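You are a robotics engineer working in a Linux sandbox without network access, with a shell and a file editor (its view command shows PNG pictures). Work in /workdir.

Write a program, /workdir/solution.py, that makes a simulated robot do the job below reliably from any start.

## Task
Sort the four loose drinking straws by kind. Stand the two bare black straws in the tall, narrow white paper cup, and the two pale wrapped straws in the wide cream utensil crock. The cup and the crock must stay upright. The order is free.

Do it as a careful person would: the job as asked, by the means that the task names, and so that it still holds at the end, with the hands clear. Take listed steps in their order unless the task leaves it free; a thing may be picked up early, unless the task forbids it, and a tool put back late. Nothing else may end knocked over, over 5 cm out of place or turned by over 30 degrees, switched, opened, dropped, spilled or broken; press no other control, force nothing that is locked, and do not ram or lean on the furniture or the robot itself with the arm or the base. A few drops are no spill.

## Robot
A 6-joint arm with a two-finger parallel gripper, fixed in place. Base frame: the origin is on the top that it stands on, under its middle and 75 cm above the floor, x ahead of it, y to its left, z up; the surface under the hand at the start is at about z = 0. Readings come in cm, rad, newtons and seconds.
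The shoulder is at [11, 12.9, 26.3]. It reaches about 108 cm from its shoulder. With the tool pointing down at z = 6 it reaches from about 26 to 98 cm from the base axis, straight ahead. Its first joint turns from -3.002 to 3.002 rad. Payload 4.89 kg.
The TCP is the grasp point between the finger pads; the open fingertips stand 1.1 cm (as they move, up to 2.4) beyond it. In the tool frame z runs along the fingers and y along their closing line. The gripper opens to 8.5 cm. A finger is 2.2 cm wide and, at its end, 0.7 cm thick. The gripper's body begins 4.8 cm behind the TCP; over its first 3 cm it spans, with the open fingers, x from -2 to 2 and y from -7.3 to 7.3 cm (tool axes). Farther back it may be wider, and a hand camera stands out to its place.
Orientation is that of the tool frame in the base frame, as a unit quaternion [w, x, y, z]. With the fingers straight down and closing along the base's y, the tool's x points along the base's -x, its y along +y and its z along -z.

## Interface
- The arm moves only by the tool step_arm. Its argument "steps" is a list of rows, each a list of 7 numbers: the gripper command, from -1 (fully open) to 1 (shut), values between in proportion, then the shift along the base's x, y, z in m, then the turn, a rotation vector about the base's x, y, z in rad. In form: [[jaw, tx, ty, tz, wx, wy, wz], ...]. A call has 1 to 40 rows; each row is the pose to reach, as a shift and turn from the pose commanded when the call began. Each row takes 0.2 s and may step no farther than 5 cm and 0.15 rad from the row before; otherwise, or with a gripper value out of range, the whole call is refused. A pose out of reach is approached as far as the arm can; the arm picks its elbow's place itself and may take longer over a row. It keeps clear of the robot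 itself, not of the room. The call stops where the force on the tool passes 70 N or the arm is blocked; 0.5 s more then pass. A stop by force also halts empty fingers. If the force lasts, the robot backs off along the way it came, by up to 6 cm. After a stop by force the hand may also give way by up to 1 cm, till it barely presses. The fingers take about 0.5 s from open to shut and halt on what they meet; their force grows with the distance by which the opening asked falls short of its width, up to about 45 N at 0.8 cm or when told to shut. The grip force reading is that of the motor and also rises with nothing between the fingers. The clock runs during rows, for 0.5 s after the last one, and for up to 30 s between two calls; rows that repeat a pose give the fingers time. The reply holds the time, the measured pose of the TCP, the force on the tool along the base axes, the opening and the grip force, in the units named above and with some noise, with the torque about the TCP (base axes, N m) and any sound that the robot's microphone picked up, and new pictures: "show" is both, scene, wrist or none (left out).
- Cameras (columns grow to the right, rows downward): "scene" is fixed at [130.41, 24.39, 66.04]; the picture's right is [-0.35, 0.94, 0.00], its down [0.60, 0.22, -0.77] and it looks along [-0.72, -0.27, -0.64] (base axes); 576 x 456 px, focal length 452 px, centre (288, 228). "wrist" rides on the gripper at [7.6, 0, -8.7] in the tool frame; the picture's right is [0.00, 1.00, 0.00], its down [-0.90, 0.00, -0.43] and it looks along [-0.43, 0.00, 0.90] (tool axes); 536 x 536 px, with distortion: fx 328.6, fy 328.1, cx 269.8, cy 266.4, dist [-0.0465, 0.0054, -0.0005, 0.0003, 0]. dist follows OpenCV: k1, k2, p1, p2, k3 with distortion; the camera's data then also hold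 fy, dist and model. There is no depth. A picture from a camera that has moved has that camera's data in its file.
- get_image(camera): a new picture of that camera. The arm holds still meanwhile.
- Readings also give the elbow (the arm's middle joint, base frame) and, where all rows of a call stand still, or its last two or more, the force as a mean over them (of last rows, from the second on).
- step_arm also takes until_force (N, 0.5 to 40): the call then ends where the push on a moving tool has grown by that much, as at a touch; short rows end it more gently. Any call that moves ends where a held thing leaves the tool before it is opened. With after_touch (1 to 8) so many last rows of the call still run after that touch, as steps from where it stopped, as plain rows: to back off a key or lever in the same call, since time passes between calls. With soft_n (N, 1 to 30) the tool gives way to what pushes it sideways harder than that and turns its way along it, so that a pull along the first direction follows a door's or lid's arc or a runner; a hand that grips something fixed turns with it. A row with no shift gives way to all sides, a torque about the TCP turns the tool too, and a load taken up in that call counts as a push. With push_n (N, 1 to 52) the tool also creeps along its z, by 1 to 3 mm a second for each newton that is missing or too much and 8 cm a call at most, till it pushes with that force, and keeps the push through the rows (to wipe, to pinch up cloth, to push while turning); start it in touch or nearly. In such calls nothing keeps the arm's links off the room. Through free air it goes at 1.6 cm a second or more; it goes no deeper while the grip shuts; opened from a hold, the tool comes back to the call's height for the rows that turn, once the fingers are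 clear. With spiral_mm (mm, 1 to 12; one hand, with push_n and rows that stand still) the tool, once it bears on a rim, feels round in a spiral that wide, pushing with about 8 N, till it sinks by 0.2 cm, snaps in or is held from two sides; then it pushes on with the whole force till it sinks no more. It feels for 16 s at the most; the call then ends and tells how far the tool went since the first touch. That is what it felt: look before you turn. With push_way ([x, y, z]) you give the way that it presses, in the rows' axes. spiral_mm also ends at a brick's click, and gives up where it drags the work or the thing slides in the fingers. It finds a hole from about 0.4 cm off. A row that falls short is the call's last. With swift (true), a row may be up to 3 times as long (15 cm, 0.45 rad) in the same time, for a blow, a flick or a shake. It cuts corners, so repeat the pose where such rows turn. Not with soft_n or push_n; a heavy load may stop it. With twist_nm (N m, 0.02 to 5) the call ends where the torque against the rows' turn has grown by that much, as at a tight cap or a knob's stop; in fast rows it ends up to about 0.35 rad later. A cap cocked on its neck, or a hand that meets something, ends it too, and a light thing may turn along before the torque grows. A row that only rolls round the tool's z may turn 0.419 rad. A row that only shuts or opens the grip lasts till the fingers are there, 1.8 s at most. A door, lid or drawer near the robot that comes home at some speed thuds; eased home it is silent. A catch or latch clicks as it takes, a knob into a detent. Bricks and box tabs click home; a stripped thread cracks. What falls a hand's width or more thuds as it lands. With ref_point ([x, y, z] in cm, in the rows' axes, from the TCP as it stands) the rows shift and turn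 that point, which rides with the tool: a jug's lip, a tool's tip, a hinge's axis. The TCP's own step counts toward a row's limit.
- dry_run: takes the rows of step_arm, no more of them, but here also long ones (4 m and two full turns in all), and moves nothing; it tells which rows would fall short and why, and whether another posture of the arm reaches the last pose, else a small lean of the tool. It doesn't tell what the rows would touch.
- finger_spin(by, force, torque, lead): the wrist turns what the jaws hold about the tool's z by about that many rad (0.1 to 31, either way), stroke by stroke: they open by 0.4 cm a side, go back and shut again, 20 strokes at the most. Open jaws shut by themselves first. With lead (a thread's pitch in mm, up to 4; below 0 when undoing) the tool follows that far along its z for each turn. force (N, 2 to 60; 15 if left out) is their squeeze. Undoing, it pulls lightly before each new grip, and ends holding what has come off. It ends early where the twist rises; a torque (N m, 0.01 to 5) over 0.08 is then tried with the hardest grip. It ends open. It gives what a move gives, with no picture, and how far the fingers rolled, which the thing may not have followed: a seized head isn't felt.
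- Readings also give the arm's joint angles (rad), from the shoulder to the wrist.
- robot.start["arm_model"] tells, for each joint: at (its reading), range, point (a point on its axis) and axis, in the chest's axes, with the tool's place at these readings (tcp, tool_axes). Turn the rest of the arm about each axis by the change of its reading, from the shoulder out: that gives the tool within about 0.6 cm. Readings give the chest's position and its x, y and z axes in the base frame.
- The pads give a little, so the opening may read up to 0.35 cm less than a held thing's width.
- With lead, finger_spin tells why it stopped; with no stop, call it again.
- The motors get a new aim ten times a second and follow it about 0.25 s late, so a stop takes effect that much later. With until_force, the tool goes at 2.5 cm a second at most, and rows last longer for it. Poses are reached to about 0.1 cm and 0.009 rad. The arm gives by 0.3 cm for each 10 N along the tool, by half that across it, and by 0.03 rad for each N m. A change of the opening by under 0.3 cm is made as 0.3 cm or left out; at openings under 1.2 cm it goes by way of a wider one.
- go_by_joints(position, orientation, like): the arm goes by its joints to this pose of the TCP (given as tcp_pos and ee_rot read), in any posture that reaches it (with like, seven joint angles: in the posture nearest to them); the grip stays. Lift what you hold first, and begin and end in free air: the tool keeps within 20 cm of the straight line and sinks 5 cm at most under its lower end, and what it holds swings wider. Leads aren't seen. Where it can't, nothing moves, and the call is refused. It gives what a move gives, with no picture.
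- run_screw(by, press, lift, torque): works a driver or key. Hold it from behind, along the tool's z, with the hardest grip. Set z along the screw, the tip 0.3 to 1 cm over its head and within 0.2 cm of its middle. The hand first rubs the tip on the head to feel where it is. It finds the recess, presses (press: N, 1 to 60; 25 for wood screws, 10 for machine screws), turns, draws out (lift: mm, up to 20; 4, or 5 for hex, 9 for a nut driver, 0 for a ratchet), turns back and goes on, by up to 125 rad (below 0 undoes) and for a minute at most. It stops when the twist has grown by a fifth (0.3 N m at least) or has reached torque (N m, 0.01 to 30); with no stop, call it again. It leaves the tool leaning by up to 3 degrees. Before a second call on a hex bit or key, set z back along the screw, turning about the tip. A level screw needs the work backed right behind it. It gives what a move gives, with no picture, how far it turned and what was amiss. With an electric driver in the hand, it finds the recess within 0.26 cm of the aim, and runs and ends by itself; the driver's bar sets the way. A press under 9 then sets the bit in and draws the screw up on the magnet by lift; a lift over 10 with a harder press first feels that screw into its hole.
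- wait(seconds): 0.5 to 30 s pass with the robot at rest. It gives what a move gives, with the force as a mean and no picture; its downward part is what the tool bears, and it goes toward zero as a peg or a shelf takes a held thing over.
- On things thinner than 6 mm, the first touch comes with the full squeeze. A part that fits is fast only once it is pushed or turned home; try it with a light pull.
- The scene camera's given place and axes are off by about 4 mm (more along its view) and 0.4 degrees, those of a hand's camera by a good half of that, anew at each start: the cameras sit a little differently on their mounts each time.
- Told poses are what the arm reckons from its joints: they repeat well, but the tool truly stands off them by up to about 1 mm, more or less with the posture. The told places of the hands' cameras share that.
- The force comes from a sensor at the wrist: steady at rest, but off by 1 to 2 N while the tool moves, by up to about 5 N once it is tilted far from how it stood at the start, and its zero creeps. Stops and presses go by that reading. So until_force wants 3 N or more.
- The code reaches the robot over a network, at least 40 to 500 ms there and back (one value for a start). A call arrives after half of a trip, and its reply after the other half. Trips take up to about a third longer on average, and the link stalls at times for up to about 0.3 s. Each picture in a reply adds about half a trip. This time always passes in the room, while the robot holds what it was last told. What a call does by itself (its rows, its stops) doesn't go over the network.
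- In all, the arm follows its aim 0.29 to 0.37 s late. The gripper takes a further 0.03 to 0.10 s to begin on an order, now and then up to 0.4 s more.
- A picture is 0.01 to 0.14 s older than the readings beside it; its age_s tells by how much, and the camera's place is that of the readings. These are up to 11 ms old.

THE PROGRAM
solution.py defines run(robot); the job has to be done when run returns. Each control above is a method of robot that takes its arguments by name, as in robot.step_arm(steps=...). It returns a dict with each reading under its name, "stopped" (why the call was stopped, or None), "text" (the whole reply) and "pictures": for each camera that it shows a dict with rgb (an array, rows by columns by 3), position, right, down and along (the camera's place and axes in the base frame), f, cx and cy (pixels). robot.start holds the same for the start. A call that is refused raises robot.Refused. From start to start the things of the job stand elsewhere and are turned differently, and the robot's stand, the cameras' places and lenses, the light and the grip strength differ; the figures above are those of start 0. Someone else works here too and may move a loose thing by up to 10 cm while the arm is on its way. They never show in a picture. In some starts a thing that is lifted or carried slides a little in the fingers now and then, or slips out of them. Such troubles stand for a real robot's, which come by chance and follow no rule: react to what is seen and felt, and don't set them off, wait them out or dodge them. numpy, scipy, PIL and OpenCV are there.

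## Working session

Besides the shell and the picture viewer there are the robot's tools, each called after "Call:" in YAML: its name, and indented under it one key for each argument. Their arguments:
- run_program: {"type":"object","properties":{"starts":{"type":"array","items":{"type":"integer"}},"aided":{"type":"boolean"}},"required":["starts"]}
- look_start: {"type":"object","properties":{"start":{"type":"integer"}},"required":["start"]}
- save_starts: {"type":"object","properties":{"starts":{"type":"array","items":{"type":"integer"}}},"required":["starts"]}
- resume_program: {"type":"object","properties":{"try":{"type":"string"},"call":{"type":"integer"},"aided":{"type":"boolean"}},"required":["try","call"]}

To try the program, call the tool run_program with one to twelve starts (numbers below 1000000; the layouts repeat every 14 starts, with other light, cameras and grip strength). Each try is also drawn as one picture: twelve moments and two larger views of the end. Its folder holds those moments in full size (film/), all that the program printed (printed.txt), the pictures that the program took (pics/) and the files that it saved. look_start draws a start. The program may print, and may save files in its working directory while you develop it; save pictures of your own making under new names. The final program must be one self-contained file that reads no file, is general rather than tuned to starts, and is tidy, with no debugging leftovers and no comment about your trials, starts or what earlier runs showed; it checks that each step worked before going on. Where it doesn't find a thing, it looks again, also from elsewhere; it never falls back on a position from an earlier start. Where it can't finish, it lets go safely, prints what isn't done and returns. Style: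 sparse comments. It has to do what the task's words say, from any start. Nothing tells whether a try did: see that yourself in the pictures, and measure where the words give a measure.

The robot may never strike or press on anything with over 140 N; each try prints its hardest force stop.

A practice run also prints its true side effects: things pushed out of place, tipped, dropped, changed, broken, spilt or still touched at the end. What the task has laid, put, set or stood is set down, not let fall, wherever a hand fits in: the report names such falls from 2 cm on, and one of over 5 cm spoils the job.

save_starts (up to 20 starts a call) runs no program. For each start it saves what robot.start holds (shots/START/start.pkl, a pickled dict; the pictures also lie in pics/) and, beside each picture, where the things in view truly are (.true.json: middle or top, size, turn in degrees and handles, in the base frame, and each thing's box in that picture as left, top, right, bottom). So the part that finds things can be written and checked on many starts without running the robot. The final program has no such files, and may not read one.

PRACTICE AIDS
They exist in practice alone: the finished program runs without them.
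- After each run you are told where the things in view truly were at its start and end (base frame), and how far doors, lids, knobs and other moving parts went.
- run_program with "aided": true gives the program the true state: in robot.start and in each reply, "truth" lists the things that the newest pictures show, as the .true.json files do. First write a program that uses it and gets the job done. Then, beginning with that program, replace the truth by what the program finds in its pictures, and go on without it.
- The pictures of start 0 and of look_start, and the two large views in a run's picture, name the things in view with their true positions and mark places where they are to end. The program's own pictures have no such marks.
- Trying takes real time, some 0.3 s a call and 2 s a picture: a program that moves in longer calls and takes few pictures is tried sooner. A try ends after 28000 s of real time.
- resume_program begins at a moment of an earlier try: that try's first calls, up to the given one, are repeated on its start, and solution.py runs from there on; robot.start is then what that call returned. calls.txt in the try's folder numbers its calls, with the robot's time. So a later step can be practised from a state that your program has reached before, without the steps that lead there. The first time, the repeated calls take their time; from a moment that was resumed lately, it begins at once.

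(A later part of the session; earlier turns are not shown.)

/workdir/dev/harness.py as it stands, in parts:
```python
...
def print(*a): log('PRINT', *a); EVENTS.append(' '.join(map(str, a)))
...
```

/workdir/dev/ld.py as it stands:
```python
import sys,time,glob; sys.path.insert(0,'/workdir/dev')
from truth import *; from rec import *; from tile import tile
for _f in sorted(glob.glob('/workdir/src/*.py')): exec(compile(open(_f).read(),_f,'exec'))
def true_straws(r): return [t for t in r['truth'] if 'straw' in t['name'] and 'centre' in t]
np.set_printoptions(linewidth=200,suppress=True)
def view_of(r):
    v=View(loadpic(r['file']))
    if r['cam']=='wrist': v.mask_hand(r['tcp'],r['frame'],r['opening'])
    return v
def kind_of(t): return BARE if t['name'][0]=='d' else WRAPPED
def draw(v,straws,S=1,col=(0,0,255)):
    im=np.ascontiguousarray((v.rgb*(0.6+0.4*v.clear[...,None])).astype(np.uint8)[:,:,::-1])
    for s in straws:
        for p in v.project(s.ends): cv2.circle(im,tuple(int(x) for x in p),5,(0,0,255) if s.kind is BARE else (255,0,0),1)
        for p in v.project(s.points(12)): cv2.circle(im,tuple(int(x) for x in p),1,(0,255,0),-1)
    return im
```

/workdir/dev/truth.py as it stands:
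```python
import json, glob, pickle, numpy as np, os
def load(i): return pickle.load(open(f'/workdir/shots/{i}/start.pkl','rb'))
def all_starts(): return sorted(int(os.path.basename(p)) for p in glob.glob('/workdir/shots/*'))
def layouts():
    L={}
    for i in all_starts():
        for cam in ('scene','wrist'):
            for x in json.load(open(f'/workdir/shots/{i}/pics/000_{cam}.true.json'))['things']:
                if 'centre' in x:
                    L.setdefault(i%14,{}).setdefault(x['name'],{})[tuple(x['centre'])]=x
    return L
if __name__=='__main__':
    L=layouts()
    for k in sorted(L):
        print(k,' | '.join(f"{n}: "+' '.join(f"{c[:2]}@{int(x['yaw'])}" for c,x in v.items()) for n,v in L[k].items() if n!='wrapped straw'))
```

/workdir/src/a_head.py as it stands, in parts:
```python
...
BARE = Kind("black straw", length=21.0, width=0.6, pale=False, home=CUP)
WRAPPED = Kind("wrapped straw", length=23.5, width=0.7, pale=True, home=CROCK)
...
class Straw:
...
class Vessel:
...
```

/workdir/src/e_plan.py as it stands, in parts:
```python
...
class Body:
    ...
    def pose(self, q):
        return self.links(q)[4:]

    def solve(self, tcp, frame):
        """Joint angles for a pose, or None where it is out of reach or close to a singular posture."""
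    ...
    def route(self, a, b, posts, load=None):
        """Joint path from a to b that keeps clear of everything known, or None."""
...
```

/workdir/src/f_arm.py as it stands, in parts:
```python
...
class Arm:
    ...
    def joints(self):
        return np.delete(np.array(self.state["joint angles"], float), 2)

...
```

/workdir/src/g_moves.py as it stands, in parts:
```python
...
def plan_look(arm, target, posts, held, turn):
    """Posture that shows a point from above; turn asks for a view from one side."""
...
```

```bash
cd /workdir && ls src && cut -c1-200 runs/009_start39/log.txt | head -150
```

```text
a_head.py
b_view.py
c_vessel.py
d_straw.py
e_plan.py
f_arm.py
g_moves.py
h_job.py
t0 look#1 scene scene_leads tcp [ 46.4 -16.8  32.5] open 8.51
     lying_straws [('w', [77.6, -6.3], 1.0, 2), ('w', [63.6, -6.3], 1.0, 2)]
t0 look#2 scene vessel_spots tcp [ 46.4 -16.8  32.5] open 8.51
     vessels_anywhere utensil crock [106.   7.]0.82 [39. -9.]0.30 [105.   5.]0.29 [ 39. -15.]0.21
t6 look#3 wrist look_down:find_vessel tcp [91.6  5.6 44.8] open 8.51
     vessel_near utensil crock [106.4   6.6] -> [105.5   7.6] 0.79
     standing_straws []
t6 look#4 scene vessel_spots tcp [91.6  5.6 44.8] open 8.51
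     vessels_anywhere paper cup [ 38. -12.]0.70 [ 37. -12.]0.64 [ 39. -12.]0.45 [112.  16.]0.27
t10 look#5 wrist look_down:find_vessel tcp [ 43.2 -14.4  40.2] open 8.51
     vessel_near paper cup [ 37.6 -12.3] -> [ 36.7 -11. ] 0.75
     standing_straws []
t14 look#6 wrist look_down:search tcp [77.9 -6.3 41. ] open 8.51
     lying_straws [('w', [62.6, -4.1], 1.0, 1), ('w', [76.7, -5.6], 1.0, 1), ('b', [69.7, -5.1], 0.99, 2)]
t14 look#7 scene watch_vessels tcp [77.9 -6.3 41. ] open 8.51
     vessel_near utensil crock [105.5   7.6] -> [106.4   6.5] 0.82
     vessel_near paper cup [ 36.7 -11. ] -> [ 37.6 -12.2] 0.71
     plan_grasp pinch [ 69.76 -12.48   0.99] cost 0.4 q [-0.64  0.78  1.43  1.64  0.95  0.74]
t19 look#8 scene watch_vessels tcp [ 69.7 -13.4  11.2] open 2.59
     vessel_near utensil crock [105.5   7.6] -> [106.4   6.5] 0.82
     vessel_near paper cup [ 36.7 -11. ] -> [ 37.6 -12.2] 0.72
t19 look#9 wrist line_up tcp [ 69.7 -13.4  11.2] open 2.59
     lying_straws [('w', [62.8, -0.9], 1.0, 1), ('w', [77.0, -1.1], 1.0, 1), ('b', [69.9, -3.6], 1.0, 1), ('b', [55.9, -3.2], 1.0, 1)]
     plan_grasp pinch [ 69.85 -12.41   1.29] cost 0.0 q [-0.64  0.78  1.43  1.64  0.94  0.74]
     feel True left [0.06 0.03 1.15] [0.5, -1.0, -0.9]
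t28 look#10 wrist pick tcp [ 69.9 -13.4   3.1] open 0.61
     plan_placings n 50 cost 0.8 z [-0.09 -0.54 -0.84]
t36 look#11 wrist approach tcp [38.1 -3.2 37.4] open 0.61
     held off [-0.13 -0.05  0.12]
     vessel_near paper cup [ 36.7 -11. ] -> [ 36.9 -10.8] 0.67
     feel False left [ 0.03 -0.01  0.  ] [-1.5, 0.5, 2.3]
t42 look#12 wrist lower tcp [ 36.6 -12.6  29.4] open 0.61
     held off [-0.17 -0.07  0.15]
     vessel_near paper cup [ 36.9 -10.8] -> [ 36.9 -10.9] 0.67
     feel True left [ 0.05 -0.02  1.83] [-1.2, 0.1, 3.4]
t57 look#13 wrist look_down:find_vessel tcp [ 42.6 -12.8  40.2] open 8.51
     vessel_near paper cup [ 36.9 -10.8] -> [ 36.8 -11.1] 0.75
     standing_straws [([[36.4, -12.1, 0.6], [35.8, -16.2, 21.2]], 1.03)]
t61 look#14 wrist look_down:search tcp [75.6 -5.4 40.1] open 8.51
     lying_straws [('w', [62.7, -5.1], 1.0, 2), ('w', [76.7, -5.5], 1.0, 1), ('b', [55.7, -5.1], 1.0, 2)]
t61 look#15 scene watch_vessels tcp [75.6 -5.4 40.1] open 8.51
     vessel_near utensil crock [105.5   7.6] -> [106.4   6.5] 0.82
     vessel_near paper cup [ 36.8 -11.1] -> [ 37.7 -12.1] 0.66
     plan_grasp pinch [ 55.79 -12.47   0.91] cost 0.8 q [-0.79  0.56  1.83  1.74  1.03  0.59]
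t66 look#16 scene watch_vessels tcp [ 55.8 -13.5  11. ] open 2.62
     vessel_near utensil crock [105.5   7.6] -> [106.4   6.5] 0.82
     vessel_near paper cup [ 36.8 -11.1] -> [ 37.7 -12.1] 0.68
t66 look#17 wrist line_up tcp [ 55.8 -13.5  11. ] open 2.62
     lying_straws [('w', [63.0, -1.0], 1.0, 1), ('b', [55.9, -4.1], 1.0, 1)]
     plan_grasp pinch [ 55.86 -12.41   1.19] cost 0.3 q [-0.79  0.56  1.83  1.74  1.03  0.6 ]
     feel True left [-0.03  0.    1.22] [0.5, -1.0, -0.6]
t75 look#18 wrist pick tcp [ 55.8 -13.4   3.2] open 0.61
     plan_placings n 38 cost 0.8 z [ 0.27  0.48 -0.83]
t88 look#19 wrist approach tcp [ 32.8 -18.   37.4] open 0.61
     held off [-0.08  0.06  0.04]
     vessel_near paper cup [ 36.8 -11.1] -> [ 37.1 -11.2] 0.63
     feel False left [-0.   -0.05 -0.02] [0.7, 0.0, -2.0]
t93 look#20 wrist lower tcp [38.  -9.6 29.4] open 0.61
     held off [-0.12  0.04  0.09]
     vessel_near paper cup [ 37.1 -11.2] -> [ 37.1 -11.1] 0.72
     feel True left [-0.    0.07  1.84] [0.9, 0.0, -1.3]
t109 look#21 wrist look_down:find_vessel tcp [ 42.7 -13.2  40.1] open 8.51
     vessel_near paper cup [ 37.1 -11.2] -> [ 36.8 -11. ] 0.72
     standing_straws [([[36.4, -12.0, 0.6], [35.8, -16.1, 21.2]], 1.03), ([[37.6, -9.6, 0.6], [39.2, -6.7, 21.3]], 1.02)]
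t112 look#22 wrist look_down:search tcp [70.9 -5.7 40.1] open 8.51
     lying_straws [('w', [76.8, -5.0], 1.0, 2), ('w', [62.7, -5.1], 1.0, 2)]
t112 look#23 scene watch_vessels tcp [70.9 -5.7 40.1] open 8.51
     vessel_near utensil crock [105.5   7.6] -> [106.4   6.5] 0.82
     vessel_near paper cup [ 36.8 -11. ] -> [ 37.7 -12.2] 0.62
     plan_grasp pinch [ 76.73 -12.45   1.  ] cost 0.4 q [-0.59  0.91  1.19  1.56  0.92  0.8 ]
t117 look#24 scene watch_vessels tcp [ 76.8 -13.4  11. ] open 2.59
     vessel_near utensil crock [105.5   7.6] -> [106.4   6.5] 0.82
     vessel_near paper cup [ 36.8 -11. ] -> [ 37.8 -12.1] 0.62
t117 look#25 wrist line_up tcp [ 76.8 -13.4  11. ] open 2.59
     lying_straws [('w', [76.9, -4.8], 1.0, 2), ('w', [62.7, -2.7], 1.0, 1)]
     plan_grasp pinch [ 76.91 -12.34   1.04] cost 0.0 q [-0.59  0.91  1.18  1.56  0.92  0.8 ]
     feel True left [ 0.04 -0.01  1.39] [0.5, -1.1, -0.7]
t126 look#26 wrist pick tcp [ 76.9 -13.2   3.1] open 0.64
     plan_placings n 25 cost 1.1 z [ 0.59 -0.05 -0.81]
t134 look#27 wrist approach tcp [94.8  7.1 39.8] open 0.64
     held off [-0.16 -0.03  0.  ]
     vessel_near utensil crock [105.5   7.6] -> [105.6   7.6] 0.76
     feel False left [0.01 0.01 0.06] [0.1, 0.8, -1.5]
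t140 look#28 wrist lower tcp [106.1   3.7  31.9] open 0.64
     held off [-0.14 -0.04  0.09]
     vessel_near utensil crock [105.6   7.6] -> [105.4   7.7] 0.75
     feel True left [ 0.04 -0.01  1.73] [0.1, 1.1, -1.3]
t154 look#29 wrist look_down:find_vessel tcp [90.9  6.5 44.8] open 8.51
     vessel_near utensil crock [105.6   7.6] -> [105.6   7.6] 0.79
     standing_straws [([[102.2, 7.8, 1.0], [110.1, 1.4, 22.2]], 1.05)]
t157 look#30 wrist look_down:search tcp [75.7 -5.5 40.3] open 8.51
     lying_straws [('w', [62.7, -6.1], 1.0, 1)]
t157 look#31 scene watch_vessels tcp [75.7 -5.5 40.3] open 8.51
     vessel_near utensil crock [105.6   7.6] -> [106.3   6.5] 0.81
     vessel_near paper cup [ 36.8 -11. ] -> [ 37.7 -12.2] 0.63
     plan_grasp pinch [ 62.66 -12.63   0.9 ] cost 0.5 q [-0.71  0.67  1.65  1.7   0.98  0.67]
t162 look#32 scene watch_vessels tcp [ 62.6 -13.6  10.9] open 2.56
     vessel_near utensil crock [105.6   7.6] -> [106.3   6.5] 0.81
     vessel_near paper cup [ 36.8 -11. ] -> [ 37.7 -12.2] 0.64
t162 look#33 wrist line_up tcp [ 62.6 -13.6  10.9] open 2.56
     lying_straws [('w', [62.9, -4.7], 1.0, 2)]
     plan_grasp pinch [ 62.89 -12.31   1.2 ] cost 0.0 q [-0.71  0.66  1.64  1.7   0.98  0.67]
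     feel True left [-0.01  0.    1.29] [0.8, -0.9, -1.0]
t171 look#34 wrist pick tcp [ 62.9 -13.3   3.1] open 0.64
     plan_placings n 25 cost 1.1 z [ 0.57  0.14 -0.81]
t180 look#35 wrist approach tcp [95.1  6.5 39.9] open 0.64
     held off [-0.09 -0.06 -0.07]
     vessel_near utensil crock [105.6   7.6] -> [105.6   7.5] 0.74
     feel False left [-0.02 -0.03  0.05] [0.7, 0.8, -2.4]
t186 look#36 wrist lower tcp [105.5  11.4  31.9] open 0.64
     held off [-0.13 -0.1  -0.03]
     vessel_near utensil crock [105.6   7.5] -> [105.6   7.4] 0.72
     feel True left [0.02 0.   1.63] [0.7, 0.6, -2.1]
t200 look#37 wrist look_down:find_vessel tcp [90.9  6.4 44.8] open 8.51
     vessel_near utensil crock [105.6   7.5] -> [105.6   7.6] 0.76
     standing_straws [([[104.0, 7.8, 1.0], [107.5, 14.5, 23.2]], 1.05), ([[102.8, 7.2, 1.0], [109.7, 1.4, 22.7]], 1.05)]
t203 look#38 wrist look_down:search tcp [68.6 -6.8 40.1] open 8.51
     lying_straws []
t206 look#39 wrist look_down:find_vessel tcp [90.9  6.5 44.8] open 8.51
     vessel_near utensil crock [105.6   7.6] -> [105.6   7.5] 0.77
     standing_straws [([[104.6, 7.7, 1.0], [107.2, 14.5, 23.3]], 1.05), ([[101.0, 7.7, 1.0], [110.1, 1.4, 21.7]], 1.04)]
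t211 look#40 wrist look_down:find_vessel tcp [ 42.3 -13.   40.2] open 8.51
     vessel_near paper cup [ 36.8 -11. ] -> [ 36.7 -11. ] 0.72
     standing_straws [([[36.3, -13.2, 0.6], [35.7, -15.6, 21.5]], 1.03), ([[38.1, -9.0, 0.6], [38.9, -7.0, 21.5]], 1.03)]
PRINT Done: two black straws stand in the cup and two wrapped straws in the crock.
```

View /workdir/runs/009_start39/film.png

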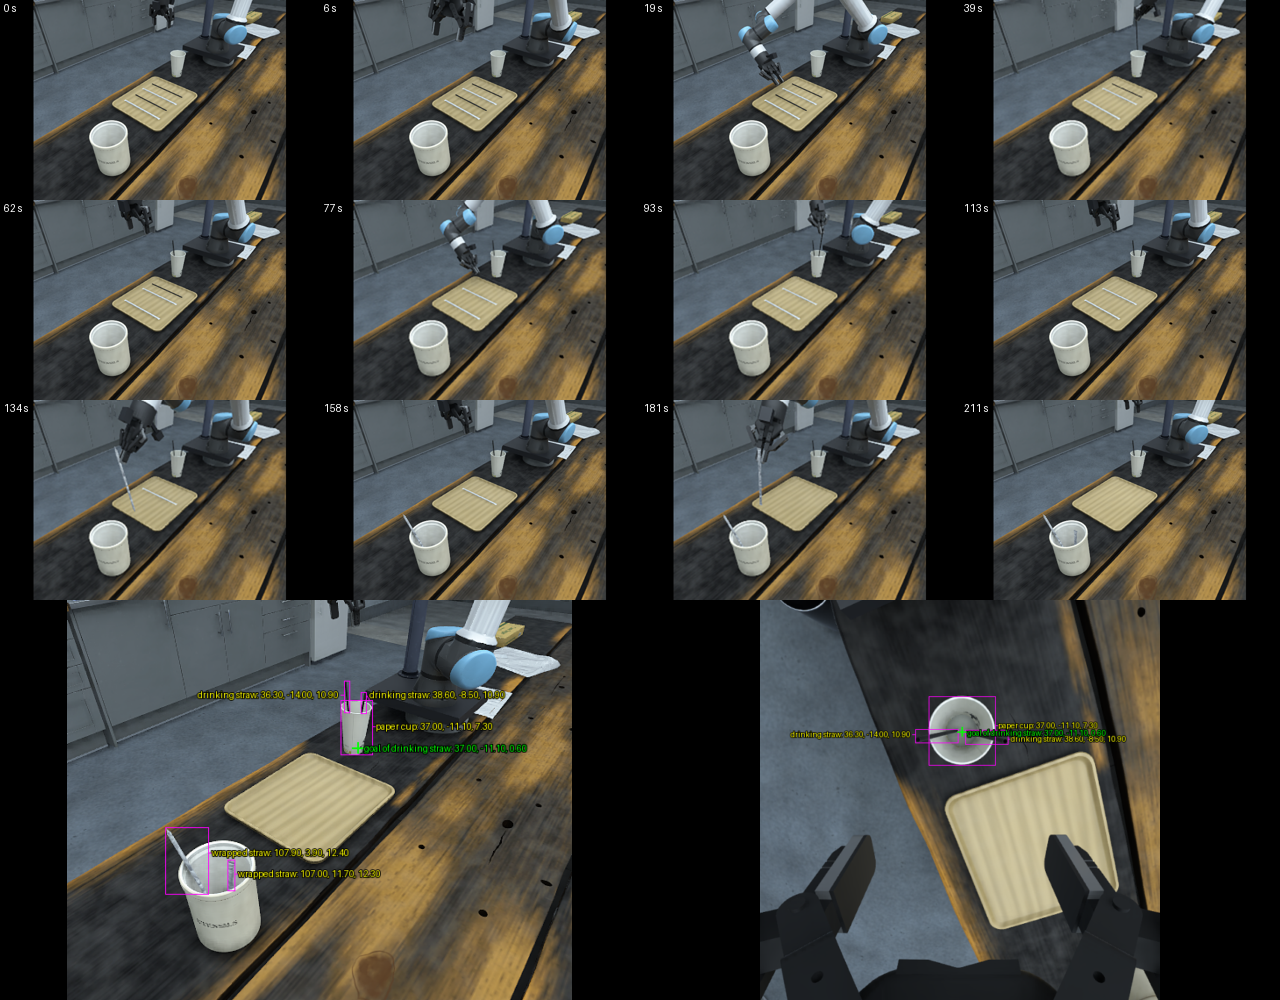

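Call:
run_program:
  starts: [42,43,44,46,47,48,49,50,51,52,55,26]
  aided: true

```text
start 42: the program ran to its end; ended at 233 s after 113 calls; force stops 0; side effects: none; picture: runs/010_start42/film.png
truly, at the start (base frame, cm): drinking straw middle [56.3, -5.0, 0.9], turned 90.0 degrees; drinking straw middle [70.3, -5.0, 0.9], turned 90.0 degrees; wrapped straw middle [63.3, -5.0, 0.9], turned 90.0 degrees; wrapped straw middle [77.3, -5.0, 0.9], turned 90.0 degrees; paper cup middle [39.2, 6.3, 7.3], turned 135.0 degrees; bamboo tray middle [66.8, -4.0, 0.8], turned 0.0 degrees
truly, at the end (base frame, cm): drinking straw middle [39.0, 9.3, 10.9], turned -92.0 degrees; paper cup top [39.2, 6.3, 0.6], turned 135.0 degrees; drinking straw middle [40.4, 3.7, 10.8], turned 114.0 degrees; wrapped straw middle [99.4, -0.1, 12.5], turned -133.0 degrees; wrapped straw middle [99.5, -6.1, 12.4], turned 132.0 degrees; paper cup middle [39.2, 6.3, 7.3], turned 135.0 degrees
DONE

start 43: the program ran to its end; ended at 257 s after 115 calls; force stops 0; side effects: none; picture: runs/010_start43/film.png
truly, at the start (base frame, cm): drinking straw middle [75.0, 1.1, 0.9], turned -180.0 degrees; paper cup top [71.0, -13.5, 0.6], turned -80.0 degrees; drinking straw middle [75.0, 15.1, 0.9], turned -180.0 degrees; wrapped straw middle [75.0, 8.1, 0.9], turned -180.0 degrees; wrapped straw middle [75.0, 22.1, 0.9], turned -180.0 degrees; utensil crock middle [61.6, 53.3, 8.0], turned 169.0 degrees
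truly, at the end (base frame, cm): drinking straw middle [73.4, -12.0, 10.8], turned 35.0 degrees; paper cup top [71.0, -13.4, 0.6], turned -80.0 degrees; drinking straw middle [72.8, -15.9, 10.9], turned -64.0 degrees; wrapped straw middle [65.8, 53.5, 12.4], turned 4.0 degrees; wrapped straw middle [61.5, 57.6, 12.3], turned 96.0 degrees; paper cup middle [71.0, -13.4, 7.3], turned -80.0 degrees
DONE

start 44: the program ran to its end; ended at 227 s after 113 calls; force stops 0; side effects: none; picture: runs/010_start44/film.png
truly, at the start (base frame, cm): drinking straw middle [60.9, -14.5, 0.9], turned -180.0 degrees; drinking straw middle [60.9, -0.5, 0.9], turned -180.0 degrees; wrapped straw middle [60.9, -7.5, 0.9], turned -180.0 degrees; wrapped straw middle [60.9, 6.5, 0.9], turned -180.0 degrees; bamboo tray middle [59.9, -4.0, 0.8], turned 90.0 degrees; paper cup middle [43.3, -29.1, 7.3], turned 70.0 degrees
truly, at the end (base frame, cm): drinking straw middle [45.9, -30.2, 10.9], turned 156.0 degrees; paper cup top [43.2, -29.0, 0.6], turned 70.0 degrees; drinking straw middle [43.5, -32.0, 10.9], turned 96.0 degrees; wrapped straw middle [40.6, 50.1, 12.4], turned -83.0 degrees; wrapped straw middle [45.3, 46.3, 12.4], turned -173.0 degrees; paper cup middle [43.2, -29.0, 7.3], turned 70.0 degrees
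DONE

start 46: the program ran to its end; ended at 230 s after 113 calls; force stops 0; side effects: none; picture: runs/010_start46/film.png
truly, at the start (base frame, cm): drinking straw middle [50.0, -34.8, 0.9], turned -180.0 degrees; drinking straw middle [50.0, -20.8, 0.9], turned -180.0 degrees; wrapped straw middle [50.0, -27.8, 0.9], turned -180.0 degrees; wrapped straw middle [50.0, -13.8, 0.9], turned -180.0 degrees; bamboo tray middle [49.0, -24.3, 0.8], turned 90.0 degrees; utensil crock middle [51.1, 6.9, 8.0], turned 70.0 degrees
truly, at the end (base frame, cm): drinking straw middle [38.4, -76.0, 10.9], turned 73.0 degrees; paper cup top [39.1, -73.1, 0.6], turned -67.0 degrees; drinking straw middle [42.0, -74.1, 10.9], turned 167.0 degrees; wrapped straw middle [51.0, 11.2, 12.4], turned -92.0 degrees; wrapped straw middle [54.7, 4.6, 12.3], turned 146.0 degrees; paper cup middle [39.1, -73.1, 7.3], turned -67.0 degrees
DONE

start 47: the program ran to its end; ended at 655 s after 203 calls; force stops 0; side effects: none; picture: runs/010_start47/film.png
truly, at the start (base frame, cm): drinking straw middle [75.0, -2.0, 0.9], turned -180.0 degrees; paper cup top [74.2, -35.4, 0.6], turned 2.0 degrees; drinking straw middle [75.0, 12.0, 0.9], turned -180.0 degrees; wrapped straw middle [75.0, 5.0, 0.9], turned -180.0 degrees; wrapped straw middle [75.0, 19.0, 0.9], turned -180.0 degrees; paper cup middle [74.2, -35.4, 7.3], turned 2.0 degrees
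truly, at the end (base frame, cm): drinking straw middle [77.0, -34.5, 10.9], turned 20.0 degrees; paper cup top [74.2, -35.4, 0.6], turned 2.0 degrees; drinking straw middle [75.3, -38.1, 10.9], turned -57.0 degrees; wrapped straw middle [75.9, 35.8, 12.4], turned -11.0 degrees; wrapped straw middle [73.2, 40.5, 12.4], turned 60.0 degrees
row 1 steps farther than a row can; nothing moved | row 1 steps farther than a row can; nothing moved | row 1 steps farther than a row can; nothing moved | row 1 steps farther than a row can; nothing moved | row 1 steps farther than a row can; nothing moved | row 1 steps farther than a row can; nothing moved | row 1 steps farther than a row can; nothing moved | row 1 steps farther than a row can; nothing moved | row 1 steps farther than a row can; nothing moved | row 1 steps farther than a row can; nothing moved | row 1 steps farther than a row can; nothing moved | row 1 steps farther than a row can; nothing moved | row 1 steps farther than a row can; nothing moved | row 1 steps farther than a row can; nothing moved | row 1 steps farther than a row can; nothing moved | row 1 steps farther than a row can; nothing moved | DONE

start 48: the program ran to its end; ended at 255 s after 113 calls; force stops 0; side effects: none; picture: runs/010_start48/film.png
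truly, at the start (base frame, cm): drinking straw middle [50.1, -20.6, 0.9], turned 135.0 degrees; drinking straw middle [60.0, -10.7, 0.9], turned 135.0 degrees; wrapped straw middle [55.0, -15.7, 0.9], turned 135.0 degrees; wrapped straw middle [64.9, -5.8, 0.9], turned 135.0 degrees; bamboo tray middle [56.8, -12.5, 0.8], turned 45.0 degrees; utensil crock middle [86.5, 17.7, 8.0], turned 9.0 degrees
truly, at the end (base frame, cm): drinking straw middle [22.7, -53.9, 10.9], turned 71.0 degrees; paper cup top [23.6, -51.1, 0.6], turned -116.0 degrees; drinking straw middle [25.8, -53.1, 10.9], turned 132.0 degrees; wrapped straw middle [90.5, 16.0, 12.4], turned 156.0 degrees; wrapped straw middle [88.7, 21.4, 12.4], turned -120.0 degrees; paper cup middle [23.6, -51.1, 7.3], turned -116.0 degrees
DONE

start 49: the program ran to its end; ended at 268 s after 114 calls; force stops 0; side effects: none; picture: runs/010_start49/film.png
truly, at the start (base frame, cm): drinking straw middle [75.0, -3.2, 0.9], turned -180.0 degrees; drinking straw middle [75.0, 10.8, 0.9], turned -180.0 degrees; wrapped straw middle [75.0, 3.8, 0.9], turned -180.0 degrees; wrapped straw middle [75.0, 17.8, 0.9], turned -180.0 degrees; utensil crock middle [65.3, 42.6, 8.0], turned 77.0 degrees
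truly, at the end (base frame, cm): drinking straw middle [85.2, -19.2, 10.9], turned 27.0 degrees; paper cup top [82.4, -20.5, 0.6], turned -28.0 degrees; drinking straw middle [84.1, -23.0, 10.9], turned -42.0 degrees; wrapped straw middle [63.5, 46.4, 12.4], turned 117.0 degrees; wrapped straw middle [69.6, 42.5, 12.4], turned -18.0 degrees; paper cup middle [82.4, -20.5, 7.3], turned -28.0 degrees
DONE

start 50: the program ran to its end; ended at 250 s after 113 calls; force stops 0; side effects: none; picture: runs/010_start50/film.png
truly, at the start (base frame, cm): drinking straw middle [69.4, 15.5, 0.9], turned -180.0 degrees; paper cup top [61.6, -9.3, 0.6], turned -155.0 degrees; drinking straw middle [69.4, 29.5, 0.9], turned -180.0 degrees; wrapped straw middle [69.4, 22.5, 0.9], turned -180.0 degrees; wrapped straw middle [69.4, 36.5, 0.9], turned -180.0 degrees; bamboo tray middle [68.4, 26.0, 0.8], turned 90.0 degrees; paper cup middle [61.6, -9.3, 7.3], turned -155.0 degrees
truly, at the end (base frame, cm): drinking straw middle [63.5, -11.6, 10.9], turned -67.0 degrees; paper cup top [61.5, -9.2, 0.6], turned -155.0 degrees; drinking straw middle [64.3, -7.8, 10.9], turned 30.0 degrees; paper cup middle [61.5, -9.2, 7.3], turned -155.0 degrees
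DONE

start 51: the program ran to its end; ended at 219 s after 113 calls; force stops 0; side effects: none; picture: runs/010_start51/film.png
truly, at the start (base frame, cm): drinking straw middle [50.0, -19.7, 0.9], turned 180.0 degrees; drinking straw middle [50.0, -5.7, 0.9], turned 180.0 degrees; wrapped straw middle [50.0, -12.7, 0.9], turned 180.0 degrees; wrapped straw middle [50.0, 1.3, 0.9], turned 180.0 degrees; utensil crock middle [43.7, 44.2, 8.0], turned 148.0 degrees; bamboo tray middle [49.0, -9.2, 0.8], turned 90.0 degrees
truly, at the end (base frame, cm): drinking straw middle [47.4, -36.7, 10.9], turned 177.0 degrees; paper cup top [44.5, -36.5, 0.6], turned -147.0 degrees; drinking straw middle [44.5, -39.4, 10.9], turned 93.0 degrees; wrapped straw middle [46.8, 47.3, 12.4], turned -132.0 degrees; wrapped straw middle [47.9, 44.5, 12.4], turned -177.0 degrees; paper cup middle [44.5, -36.5, 7.3], turned -147.0 degrees
DONE

start 52: the program ran to its end; ended at 216 s after 113 calls; force stops 0; side effects: none; picture: runs/010_start52/film.png
truly, at the start (base frame, cm): drinking straw middle [50.0, -47.5, 0.9], turned -180.0 degrees; paper cup top [31.1, -82.8, 0.6], turned -53.0 degrees; drinking straw middle [50.0, -33.5, 0.9], turned -180.0 degrees; wrapped straw middle [50.0, -40.5, 0.9], turned -180.0 degrees; crock top [46.1, -5.4, 1.0], turned 139.0 degrees; wrapped straw middle [50.0, -26.5, 0.9], turned -180.0 degrees; utensil crock middle [46.1, -5.4, 8.0], turned 139.0 degrees; bamboo tray middle [49.0, -37.0, 0.8], turned 90.0 degrees
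truly, at the end (base frame, cm): drinking straw middle [33.8, -83.9, 10.8], turned 153.0 degrees; paper cup top [31.1, -82.8, 0.6], turned -53.0 degrees; drinking straw middle [30.3, -85.6, 10.8], turned 64.0 degrees; wrapped straw middle [50.3, -4.5, 12.3], turned -176.0 degrees; wrapped straw middle [49.3, -8.1, 12.3], turned 141.0 degrees; paper cup middle [31.1, -82.8, 7.3], turned -53.0 degrees
DONE

start 55: the program ran to its end; ended at 249 s after 125 calls; force stops 0; side effects: none; picture: runs/010_start55/film.png
truly, at the start (base frame, cm): drinking straw middle [53.5, -44.5, 0.9], turned 180.0 degrees; paper cup top [38.3, -74.1, 0.6], turned 120.0 degrees; drinking straw middle [53.5, -30.5, 0.9], turned 180.0 degrees; wrapped straw middle [53.5, -37.5, 0.9], turned 180.0 degrees; wrapped straw middle [53.5, -23.5, 0.9], turned 180.0 degrees; bamboo tray middle [52.5, -34.0, 0.8], turned 90.0 degrees
truly, at the end (base frame, cm): drinking straw middle [37.1, -76.7, 10.8], turned 75.0 degrees; paper cup top [38.3, -74.0, 0.6], turned 120.0 degrees; drinking straw middle [40.9, -75.0, 10.8], turned 157.0 degrees; wrapped straw middle [45.9, 23.5, 12.3], turned -101.0 degrees; wrapped straw middle [48.8, 18.0, 12.3], turned 162.0 degrees; paper cup middle [38.3, -74.0, 7.3], turned 120.0 degrees
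DONE

start 26: the program ran to its end; ended at 258 s after 123 calls; force stops 0; side effects: none; picture: runs/010_start26/film.png
truly, at the start (base frame, cm): drinking straw middle [45.0, -45.6, 0.9], turned -180.0 degrees; paper cup top [39.5, -78.6, 0.6], turned -47.0 degrees; drinking straw middle [45.0, -31.6, 0.9], turned -180.0 degrees; wrapped straw middle [45.0, -38.6, 0.9], turned -180.0 degrees; wrapped straw middle [45.0, -24.6, 0.9], turned -180.0 degrees; bamboo tray middle [44.0, -35.1, 0.8], turned 90.0 degrees
truly, at the end (base frame, cm): drinking straw middle [42.2, -79.7, 10.8], turned 158.0 degrees; paper cup top [39.5, -78.6, 0.6], turned -47.0 degrees; drinking straw middle [38.4, -81.2, 10.9], turned 67.0 degrees; wrapped straw middle [55.8, 10.1, 12.3], turned -102.0 degrees; wrapped straw middle [58.3, 3.1, 12.3], turned 138.0 degrees; paper cup middle [39.5, -78.6, 7.3], turned -47.0 degrees
DONE
```

```bash
cd /workdir && grep -n -B14 -A12 -m1 PRINT runs/010_start47/log.txt | cut -c1-200; sed -n 1,200p runs/010_start47/calls.txt | cut -c1-200 | sed -n 25,50p
```

```text
105-     plan_placings n 55 cost 0.8 z [ 0.55  0.18 -0.81]
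106-t255 look#35 wrist approach tcp [61.8 34.4 39.9] open 0.68
107-     held off [ 0.18 -0.04  0.08]
108-     vessel_near utensil crock [71.6 36.7] -> [71.6 36.7] 0.75
109-     feel False left [-0.05 -0.01  0.03] [0.1, 1.4, -0.2]
110-t262 look#36 wrist lower tcp [71.  40.7 31.9] open 0.68
111-     held off [0.1  0.05 0.01]
112-     vessel_near utensil crock [71.6 36.7] -> [71.6 36.7] 0.75
113-     feel True left [-0.   -0.02  1.94] [0.0, 1.9, 1.0]
114-t280 look#37 wrist look_down:find_vessel tcp [73.  37.6 41. ] open 8.48
115-     vessel_near utensil crock [71.6 36.7] -> [71.6 36.8] 0.83
116-     standing_straws [([[73.0, 40.0, 1.0], [73.5, 41.9, 24.4]], 1.04), ([[74.2, 37.0, 1.0], [77.5, 35.5, 24.2]], 1.02)]
117-t284 look#38 wrist look_down:search tcp [75.6 19.4 41.1] open 8.48
118-     lying_straws []
119:PRINT row 1 steps farther than a row can; nothing moved
120-t308 look#39 wrist look_down:search tcp [75.6 19.6 41.1] open 8.48
121-     lying_straws []
122-PRINT row 1 steps farther than a row can; nothing moved
123-t331 look#40 wrist look_down:search tcp [75.5 19.6 41. ] open 8.53
124-     lying_straws []
125-PRINT row 1 steps farther than a row can; nothing moved
126-t355 look#41 wrist look_down:search tcp [75.6 19.5 41. ] open 8.53
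127-     lying_straws []
128-PRINT row 1 steps farther than a row can; nothing moved
129-t379 look#42 wrist look_down:search tcp [75.6 19.6 41. ] open 8.53
130-     lying_straws []
131-PRINT row 1 steps farther than a row can; nothing moved
25 64.7 s step_arm
26 65.2 s get_image
27 72.1 s step_arm
28 73.8 s step_arm
29 76.0 s step_arm
30 78.6 s step_arm
31 82.4 s step_arm
32 82.9 s get_image
33 87.8 s step_arm
34 88.3 s get_image
35 89.7 s get_image
36 98.0 s step_arm
37 98.5 s get_image
38 99.4 s get_image
39 101.7 s step_arm
40 103.7 s step_arm
41 106.7 s step_arm
42 108.3 s step_arm
43 110.5 s step_arm
44 111.0 s get_image
45 113.7 s step_arm
46 116.1 s step_arm
47 123.3 s step_arm
48 123.9 s get_image
49 126.9 s step_arm
50 130.6 s step_arm
```

```bash
cd /workdir && head -30 runs/010_start26/log.txt | cut -c1-180; echo; grep -E "look#" runs/010_start55/log.txt | cut -d' ' -f1-4 | tr '\n' ';'
```

```text
t0 look#1 scene scene_leads tcp [ 33.8 -28.   28.9] open 8.53
     lying_straws [('w', [44.9, -25.0], 1.0, 1), ('w', [45.2, -39.1], 1.0, 2), ('b', [45.2, -31.8], 1.0, 2), ('b', [45.3, -45.9], 1.0, 2), ('b', [67.1, -54.0], 0.91, 2)]
t0 look#2 scene vessel_spots tcp [ 33.8 -28.   28.9] open 8.53
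     vessels_anywhere utensil crock [55.  6.]0.83 [ -3. -76.]0.26 [ -3. -76.]0.25 [ 42. -81.]0.24
t6 look#3 wrist look_down:find_vessel tcp [61.1  6.4 40.1] open 8.53
     vessel_near utensil crock [55.2  5.7] -> [54.9  5.5] 0.84
     standing_straws []
t6 look#4 scene vessel_spots tcp [61.1  6.4 40.1] open 8.53
     vessels_anywhere paper cup [ 49. -36.]0.33 [60. 10.]0.31 [ 59. -75.]0.28 [ 39. -78.]0.26
t12 look#5 wrist look_down:find_vessel tcp [ 53.2 -39.6  40.2] open 8.53
     vessel_near paper cup [ 48.7 -35.8] -> [ 51.  -37.6] 0.23
     vessels_anywhere paper cup [ 39. -28.]0.27 [ 51. -28.]0.25 [ 51. -38.]0.23 [ 42. -28.]0.22
t15 look#6 wrist look_down:find_vessel tcp [ 70.9 -48.1  43.5] open 8.53
     vessel_near paper cup [ 77.6 -53.1] -> [ 73.4 -55.9] 0.12
     vessels_anywhere paper cup [ 68. -74.]0.18 [ 66. -81.]0.15 [ 74. -60.]0.14 [ 70. -50.]0.14
t19 look#7 wrist look_down:find_vessel tcp [ 65.9 -33.5  40.1] open 8.53
     vessel_near paper cup [ 60.7 -30.6] -> [ 55.4 -26.6] 0.25
     vessels_anywhere paper cup [ 55. -27.]0.25 [ 54. -36.]0.22 [ 48. -22.]0.21 [ 69. -42.]0.20
t23 look#8 wrist look_down:find_vessel tcp [ 43.6 -59.7  40.2] open 8.53
     vessel_near paper cup [ 40.5 -54.6] -> [ 35.4 -49.6] 0.17
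     vessels_anywhere paper cup [ 39. -79.]0.70 [ 41. -85.]0.25 [ 49. -43.]0.24 [ 40. -82.]0.23
t26 look#9 wrist look_down:find_vessel tcp [ 37.8 -75.7  42.2] open 8.53
     vessel_near paper cup [ 39.1 -78.5] -> [ 39.1 -78.5] 0.79
     standing_straws []
t31 look#10 wrist look_down:search tcp [ 50.  -28.3  40.2] open 8.53
     lying_straws [('w', [43.1, -24.7], 1.0, 1), ('w', [43.6, -38.8], 1.0, 1), ('b', [44.5, -31.8], 1.0, 2), ('b', [44.4, -45.7], 1.0, 2)]
t31 look#11 scene watch_vessels tcp [ 50.  -28.3  40.2] open 8.53
     vessel_near utensil crock [54.9  5.5] -> [55.2  5.8] 0.83
     vessel_near paper cup [ 39.1 -78.5] -> [ 39.3 -78.5] 0.26
     plan_grasp pinch [ 51.9  -31.76   0.82] cost 0.3 q [-0.64  0.8   1.36  1.46  2.03 -0.47]

t0 look#1 scene scene_leads;t0 look#2 scene vessel_spots;t6 look#3 wrist look_down:find_vessel;t6 look#4 scene vessel_spots;t9 look#5 wrist look_down:find_vessel;t15 look#6 wrist look_down:find_vessel;t19 look#7 wrist look_down:find_vessel;t23 look#8 wrist look_down:find_vessel;t26 look#9 wrist look_down:find_vessel;t32 look#10 wrist look_down:find_vessel;t35 look#11 wrist look_down:find_vessel;t39 look#12 wrist look_down:search;t39 look#13 scene watch_vessels;t44 look#14 scene watch_vessels;t44 look#15 wrist line_up;t54 look#16 wrist pick;t64 look#17 wrist approach;t69 look#18 wrist lower;t84 look#19 wrist look_down:find_vessel;t88 look#20 wrist look_down:search;t88 look#21 scene watch_vessels;t92 look#22 scene watch_vessels;t92 look#23 wrist line_up;t102 look#24 wrist pick;t111 look#25 wrist approach;t117 look#26 wrist lower;t132 look#27 wrist look_down:find_vessel;t136 look#28 wrist look_down:search;t136 look#29 scene watch_vessels;t141 look#30 scene watch_vessels;t141 look#31 wrist line_up;t151 look#32 wrist pick;t159 look#33 wrist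 approach;t165 look#34 wrist lower;t181 look#35 wrist look_down:find_vessel;t186 look#36 wrist look_down:search;t186 look#37 scene watch_vessels;t190 look#38 scene watch_vessels;t190 look#39 wrist line_up;t200 look#40 wrist pick;t209 look#41 wrist approach;t215 look#42 wrist lower;t231 look#43 wrist look_down:find_vessel;t236 look#44 wrist look_down:search;t242 look#45 wrist look_down:find_vessel;t249 look#46 wrist look_down:find_vessel;
```

```bash
cd /workdir && sed -n 108,135p runs/010_start47/calls.txt | tr '\n' ';'; echo; head -24 runs/010_start55/log.txt | cut -c1-180; cat > dev/t16.py <<'EOF'
exec(open('/workdir/dev/ld.py').read())
class R: pass
r=R(); r.start=load(47); arm=Arm(r); b=arm.body
crock=Vessel(WRAPPED,np.array([71.6,36.8])); cup=Vessel(BARE,np.array([74.2,-35.4]))
crock.straws=[Straw(WRAPPED,np.array([[73.0, 40.0, 1.0], [73.5, 41.9, 24.4]])),Straw(WRAPPED,np.array([[74.2, 37.0, 1.0], [77.5, 35.5, 24.2]]))]
posts=crock.posts()+cup.posts()
qs=[plan_look(arm,np.array(t),posts,None,0) for t in ([75,19,.9],[71.6,36.8,10],[74.2,-35.4,10],[75,5,.9],[75,-2,.9])]
for q in qs: print(q.round(2),b.pose(q)[0].round(1))
print(b.limits)
for i,j in ((0,1),(1,2),(0,3),(3,4)):
    p=b.route(qs[i],qs[j],posts); print(i,j,len(p),np.abs(np.diff(p,axis=0)).max())
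EOF
python dev/t16.py
```

```text
108 283.9 s step_arm;109 284.4 s get_image;110 294.0 s step_arm;111 297.0 s step_arm;112 299.5 s step_arm;113 307.5 s step_arm;114 308.0 s get_image;115 317.7 s step_arm;116 320.6 s step_arm;117 323.1 s step_arm;118 331.1 s step_arm;119 331.6 s get_image;120 341.4 s step_arm;121 344.5 s step_arm;122 346.9 s step_arm;123 355.0 s step_arm;124 355.6 s get_image;125 365.3 s step_arm;126 368.2 s step_arm;127 370.6 s step_arm;128 378.6 s step_arm;129 379.0 s get_image;130 388.7 s step_arm;131 391.6 s step_arm;132 394.0 s step_arm;133 402.0 s step_arm;134 402.5 s get_image;135 412.4 s step_arm;
t0 look#1 scene scene_leads tcp [ 40.  -25.9  26.9] open 8.52
     lying_straws [('w', [53.8, -23.2], 1.0, 2), ('w', [53.8, -37.1], 1.0, 2)]
t0 look#2 scene vessel_spots tcp [ 40.  -25.9  26.9] open 8.52
     vessels_anywhere utensil crock [45. 20.]0.83 [ 59. -85.]0.31 [ 59. -85.]0.31 [ 41. -71.]0.30
t6 look#3 wrist look_down:find_vessel tcp [50.2 22.2 40.2] open 8.52
     vessel_near utensil crock [44.9 19.5] -> [44.6 19.1] 0.88
     standing_straws []
t6 look#4 scene vessel_spots tcp [50.2 22.2 40.2] open 8.52
     vessels_anywhere paper cup [48. 28.]0.34 [ 59. -74.]0.29 [ 60. -88.]0.29 [ 50. -19.]0.28
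t9 look#5 wrist look_down:find_vessel tcp [53.5 30.8 40.1] open 8.52
     vessel_near paper cup [48.5 27.5] -> [43.3 20.8] 0.15
     vessels_anywhere paper cup [46. 18.]0.19 [42. 19.]0.16 [25. 40.]0.14 [45. 42.]0.12
t15 look#6 wrist look_down:find_vessel tcp [ 66.  -33.6  40.2] open 8.52
     vessel_near paper cup [ 60.7 -30.6] -> [ 61.5 -25.6] 0.23
     vessels_anywhere paper cup [ 61. -26.]0.23 [ 61. -35.]0.23 [ 62. -40.]0.20 [ 54. -26.]0.19
t19 look#7 wrist look_down:find_vessel tcp [ 36.3 -31.3  40.2] open 8.52
     vessel_near paper cup [ 32.1 -27.1] -> [ 38.7 -23.2] 0.20
     vessels_anywhere paper cup [ 39. -41.]0.24 [ 47. -34.]0.22 [ 52. -34.]0.22 [ 54. -34.]0.21
t23 look#8 wrist look_down:find_vessel tcp [47.9 -0.  40.2] open 8.52
     vessel_near paper cup [42.  0.] -> [35.9  6.5] 0.00
     vessels_anywhere paper cup [48. 22.]0.17 [ 43. -17.]0.17 [44. 16.]0.16 [ 43. -21.]0.16
t26 look#9 wrist look_down:find_vessel tcp [74.   0.  40.1] open 8.52
     vessel_near paper cup [68.  0.] -> [68.  0.] 0.00
     vessels_anywhere paper cup [ 63. -27.]0.19 [75. 30.]0.18 [75. 25.]0.16 [ 57. -27.]0.16
[ 0.08  0.56  0.93  1.45  1.58 -0.18] [75.4 19.1 41.1]
[ 0.34  0.72  0.66  1.35  1.58 -0.17] [73.1 37.6 41.1]
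[-0.65  0.79  0.54  1.3   1.58 -0.17] [ 75.7 -36.2  41.1]
[-0.1   0.8   0.52  1.15  1.6  -0.17] [81.   5.4 40.1]
[-0.2   0.79  0.54  1.15  1.6  -0.17] [81.  -2.2 40.1]
[[-2.96706  2.96706]
 [-1.65806  1.95477]
 [ 0.03491  2.86234]
 [-1.15192  4.76475]
 [-2.96706  2.96706]
 [-3.05433  3.05433]]
0 1 11 0.043861258004499803
1 2 34 0.0808912087474305
0 3 15 0.0453576550682222
3 4 5 0.025511275175618478
```

```bash
cd /workdir && cat > dev/t17.py <<'EOF'
exec(open('/workdir/dev/ld.py').read())
class R: pass
for i in all_starts():
    r=R(); r.start=load(i); arm=Arm(r); b=arm.body
    q=b.solve(arm.tcp,arm.frame)
    e=np.linalg.norm(b.pose(arm.joints)[0]-arm.tcp)
    if q is None or np.abs(q-arm.joints).max()>0.03 or i in (5,47): print(i,arm.joints.round(2),None if q is None else q.round(2),round(e,2))
EOF
python dev/t17.py; grep -E "look#|plan_grasp" runs/010_start47/log.txt | head -30 | cut -c1-150; grep -c step_arm runs/010_start47/calls.txt
```

```text
5 [-1.04 -0.14  2.09  1.95  1.57 -1.04] [-1.04 -0.14  2.09  1.95  1.57 -1.04] 0.04
47 [-0.7  -0.16  2.08  1.92  1.57 -0.7 ] [-0.7  -0.16  2.08  1.92  1.57 -0.7 ] 0.08
t0 look#1 scene scene_leads tcp [ 45.4 -15.7  30.7] open 8.53
t0 look#2 scene vessel_spots tcp [ 45.4 -15.7  30.7] open 8.53
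t8 look#3 wrist look_down:find_vessel tcp [72.8 36.9 41.1] open 8.53
t8 look#4 scene vessel_spots tcp [72.8 36.9 41.1] open 8.53
t16 look#5 wrist look_down:find_vessel tcp [ 75.2 -36.   41. ] open 8.53
t22 look#6 wrist look_down:search tcp [80.5 20.4 40.2] open 8.53
t22 look#7 scene watch_vessels tcp [80.5 20.4 40.2] open 8.53
     plan_grasp pinch [67.54 12.33  0.9 ] cost 2.8 q [-0.07  0.7   2.24  3.76  1.44  3.02]
t32 look#8 scene watch_vessels tcp [66.6 12.2 11. ] open 2.56
t32 look#9 wrist line_up tcp [66.6 12.2 11. ] open 2.56
     plan_grasp pinch [67.38 11.7   0.88] cost 1.5 q [-0.09  0.7   2.25  3.76  1.42  3.  ]
t45 look#10 wrist pick tcp [66.4 11.6  3.1] open 0.6
t57 look#11 wrist approach tcp [ 72.1 -27.3  37.4] open 0.6
t65 look#12 wrist lower tcp [ 75.1 -37.2  29.4] open 0.6
t82 look#13 wrist look_down:find_vessel tcp [ 75.9 -36.1  41.1] open 8.53
t88 look#14 wrist look_down:search tcp [80.9  9.6 40.2] open 8.53
t88 look#15 scene watch_vessels tcp [80.9  9.6 40.2] open 8.53
     plan_grasp pinch [67.62 -1.65  0.85] cost 1.3 q [-0.36  0.69  2.28  3.76  1.31  2.89]
t98 look#16 scene watch_vessels tcp [66.6 -1.7 11. ] open 2.64
t98 look#17 wrist line_up tcp [66.6 -1.7 11. ] open 2.64
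     plan_grasp pinch [67.41 -2.3   0.72] cost 0.1 q [-0.38  0.69  2.28  3.76  1.29  2.87]
t110 look#18 wrist pick tcp [66.4 -2.3  3.1] open 0.6
t123 look#19 wrist approach tcp [ 67.2 -28.3  37.3] open 0.6
t131 look#20 wrist lower tcp [ 76.2 -32.9  29.4] open 0.6
t149 look#21 wrist look_down:find_vessel tcp [ 75.8 -36.   41.1] open 8.53
t154 look#22 wrist look_down:search tcp [81.4  8.4 40.1] open 8.53
t154 look#23 scene watch_vessels tcp [81.4  8.4 40.1] open 8.53
     plan_grasp pinch [67.51  5.33  0.9 ] cost 1.2 q [-0.19  0.7   2.27  3.78  1.43  3.01]
t164 look#24 scene watch_vessels tcp [66.7  5.3 11. ] open 2.56
t164 look#25 wrist line_up tcp [66.7  5.3 11. ] open 2.56
134
```

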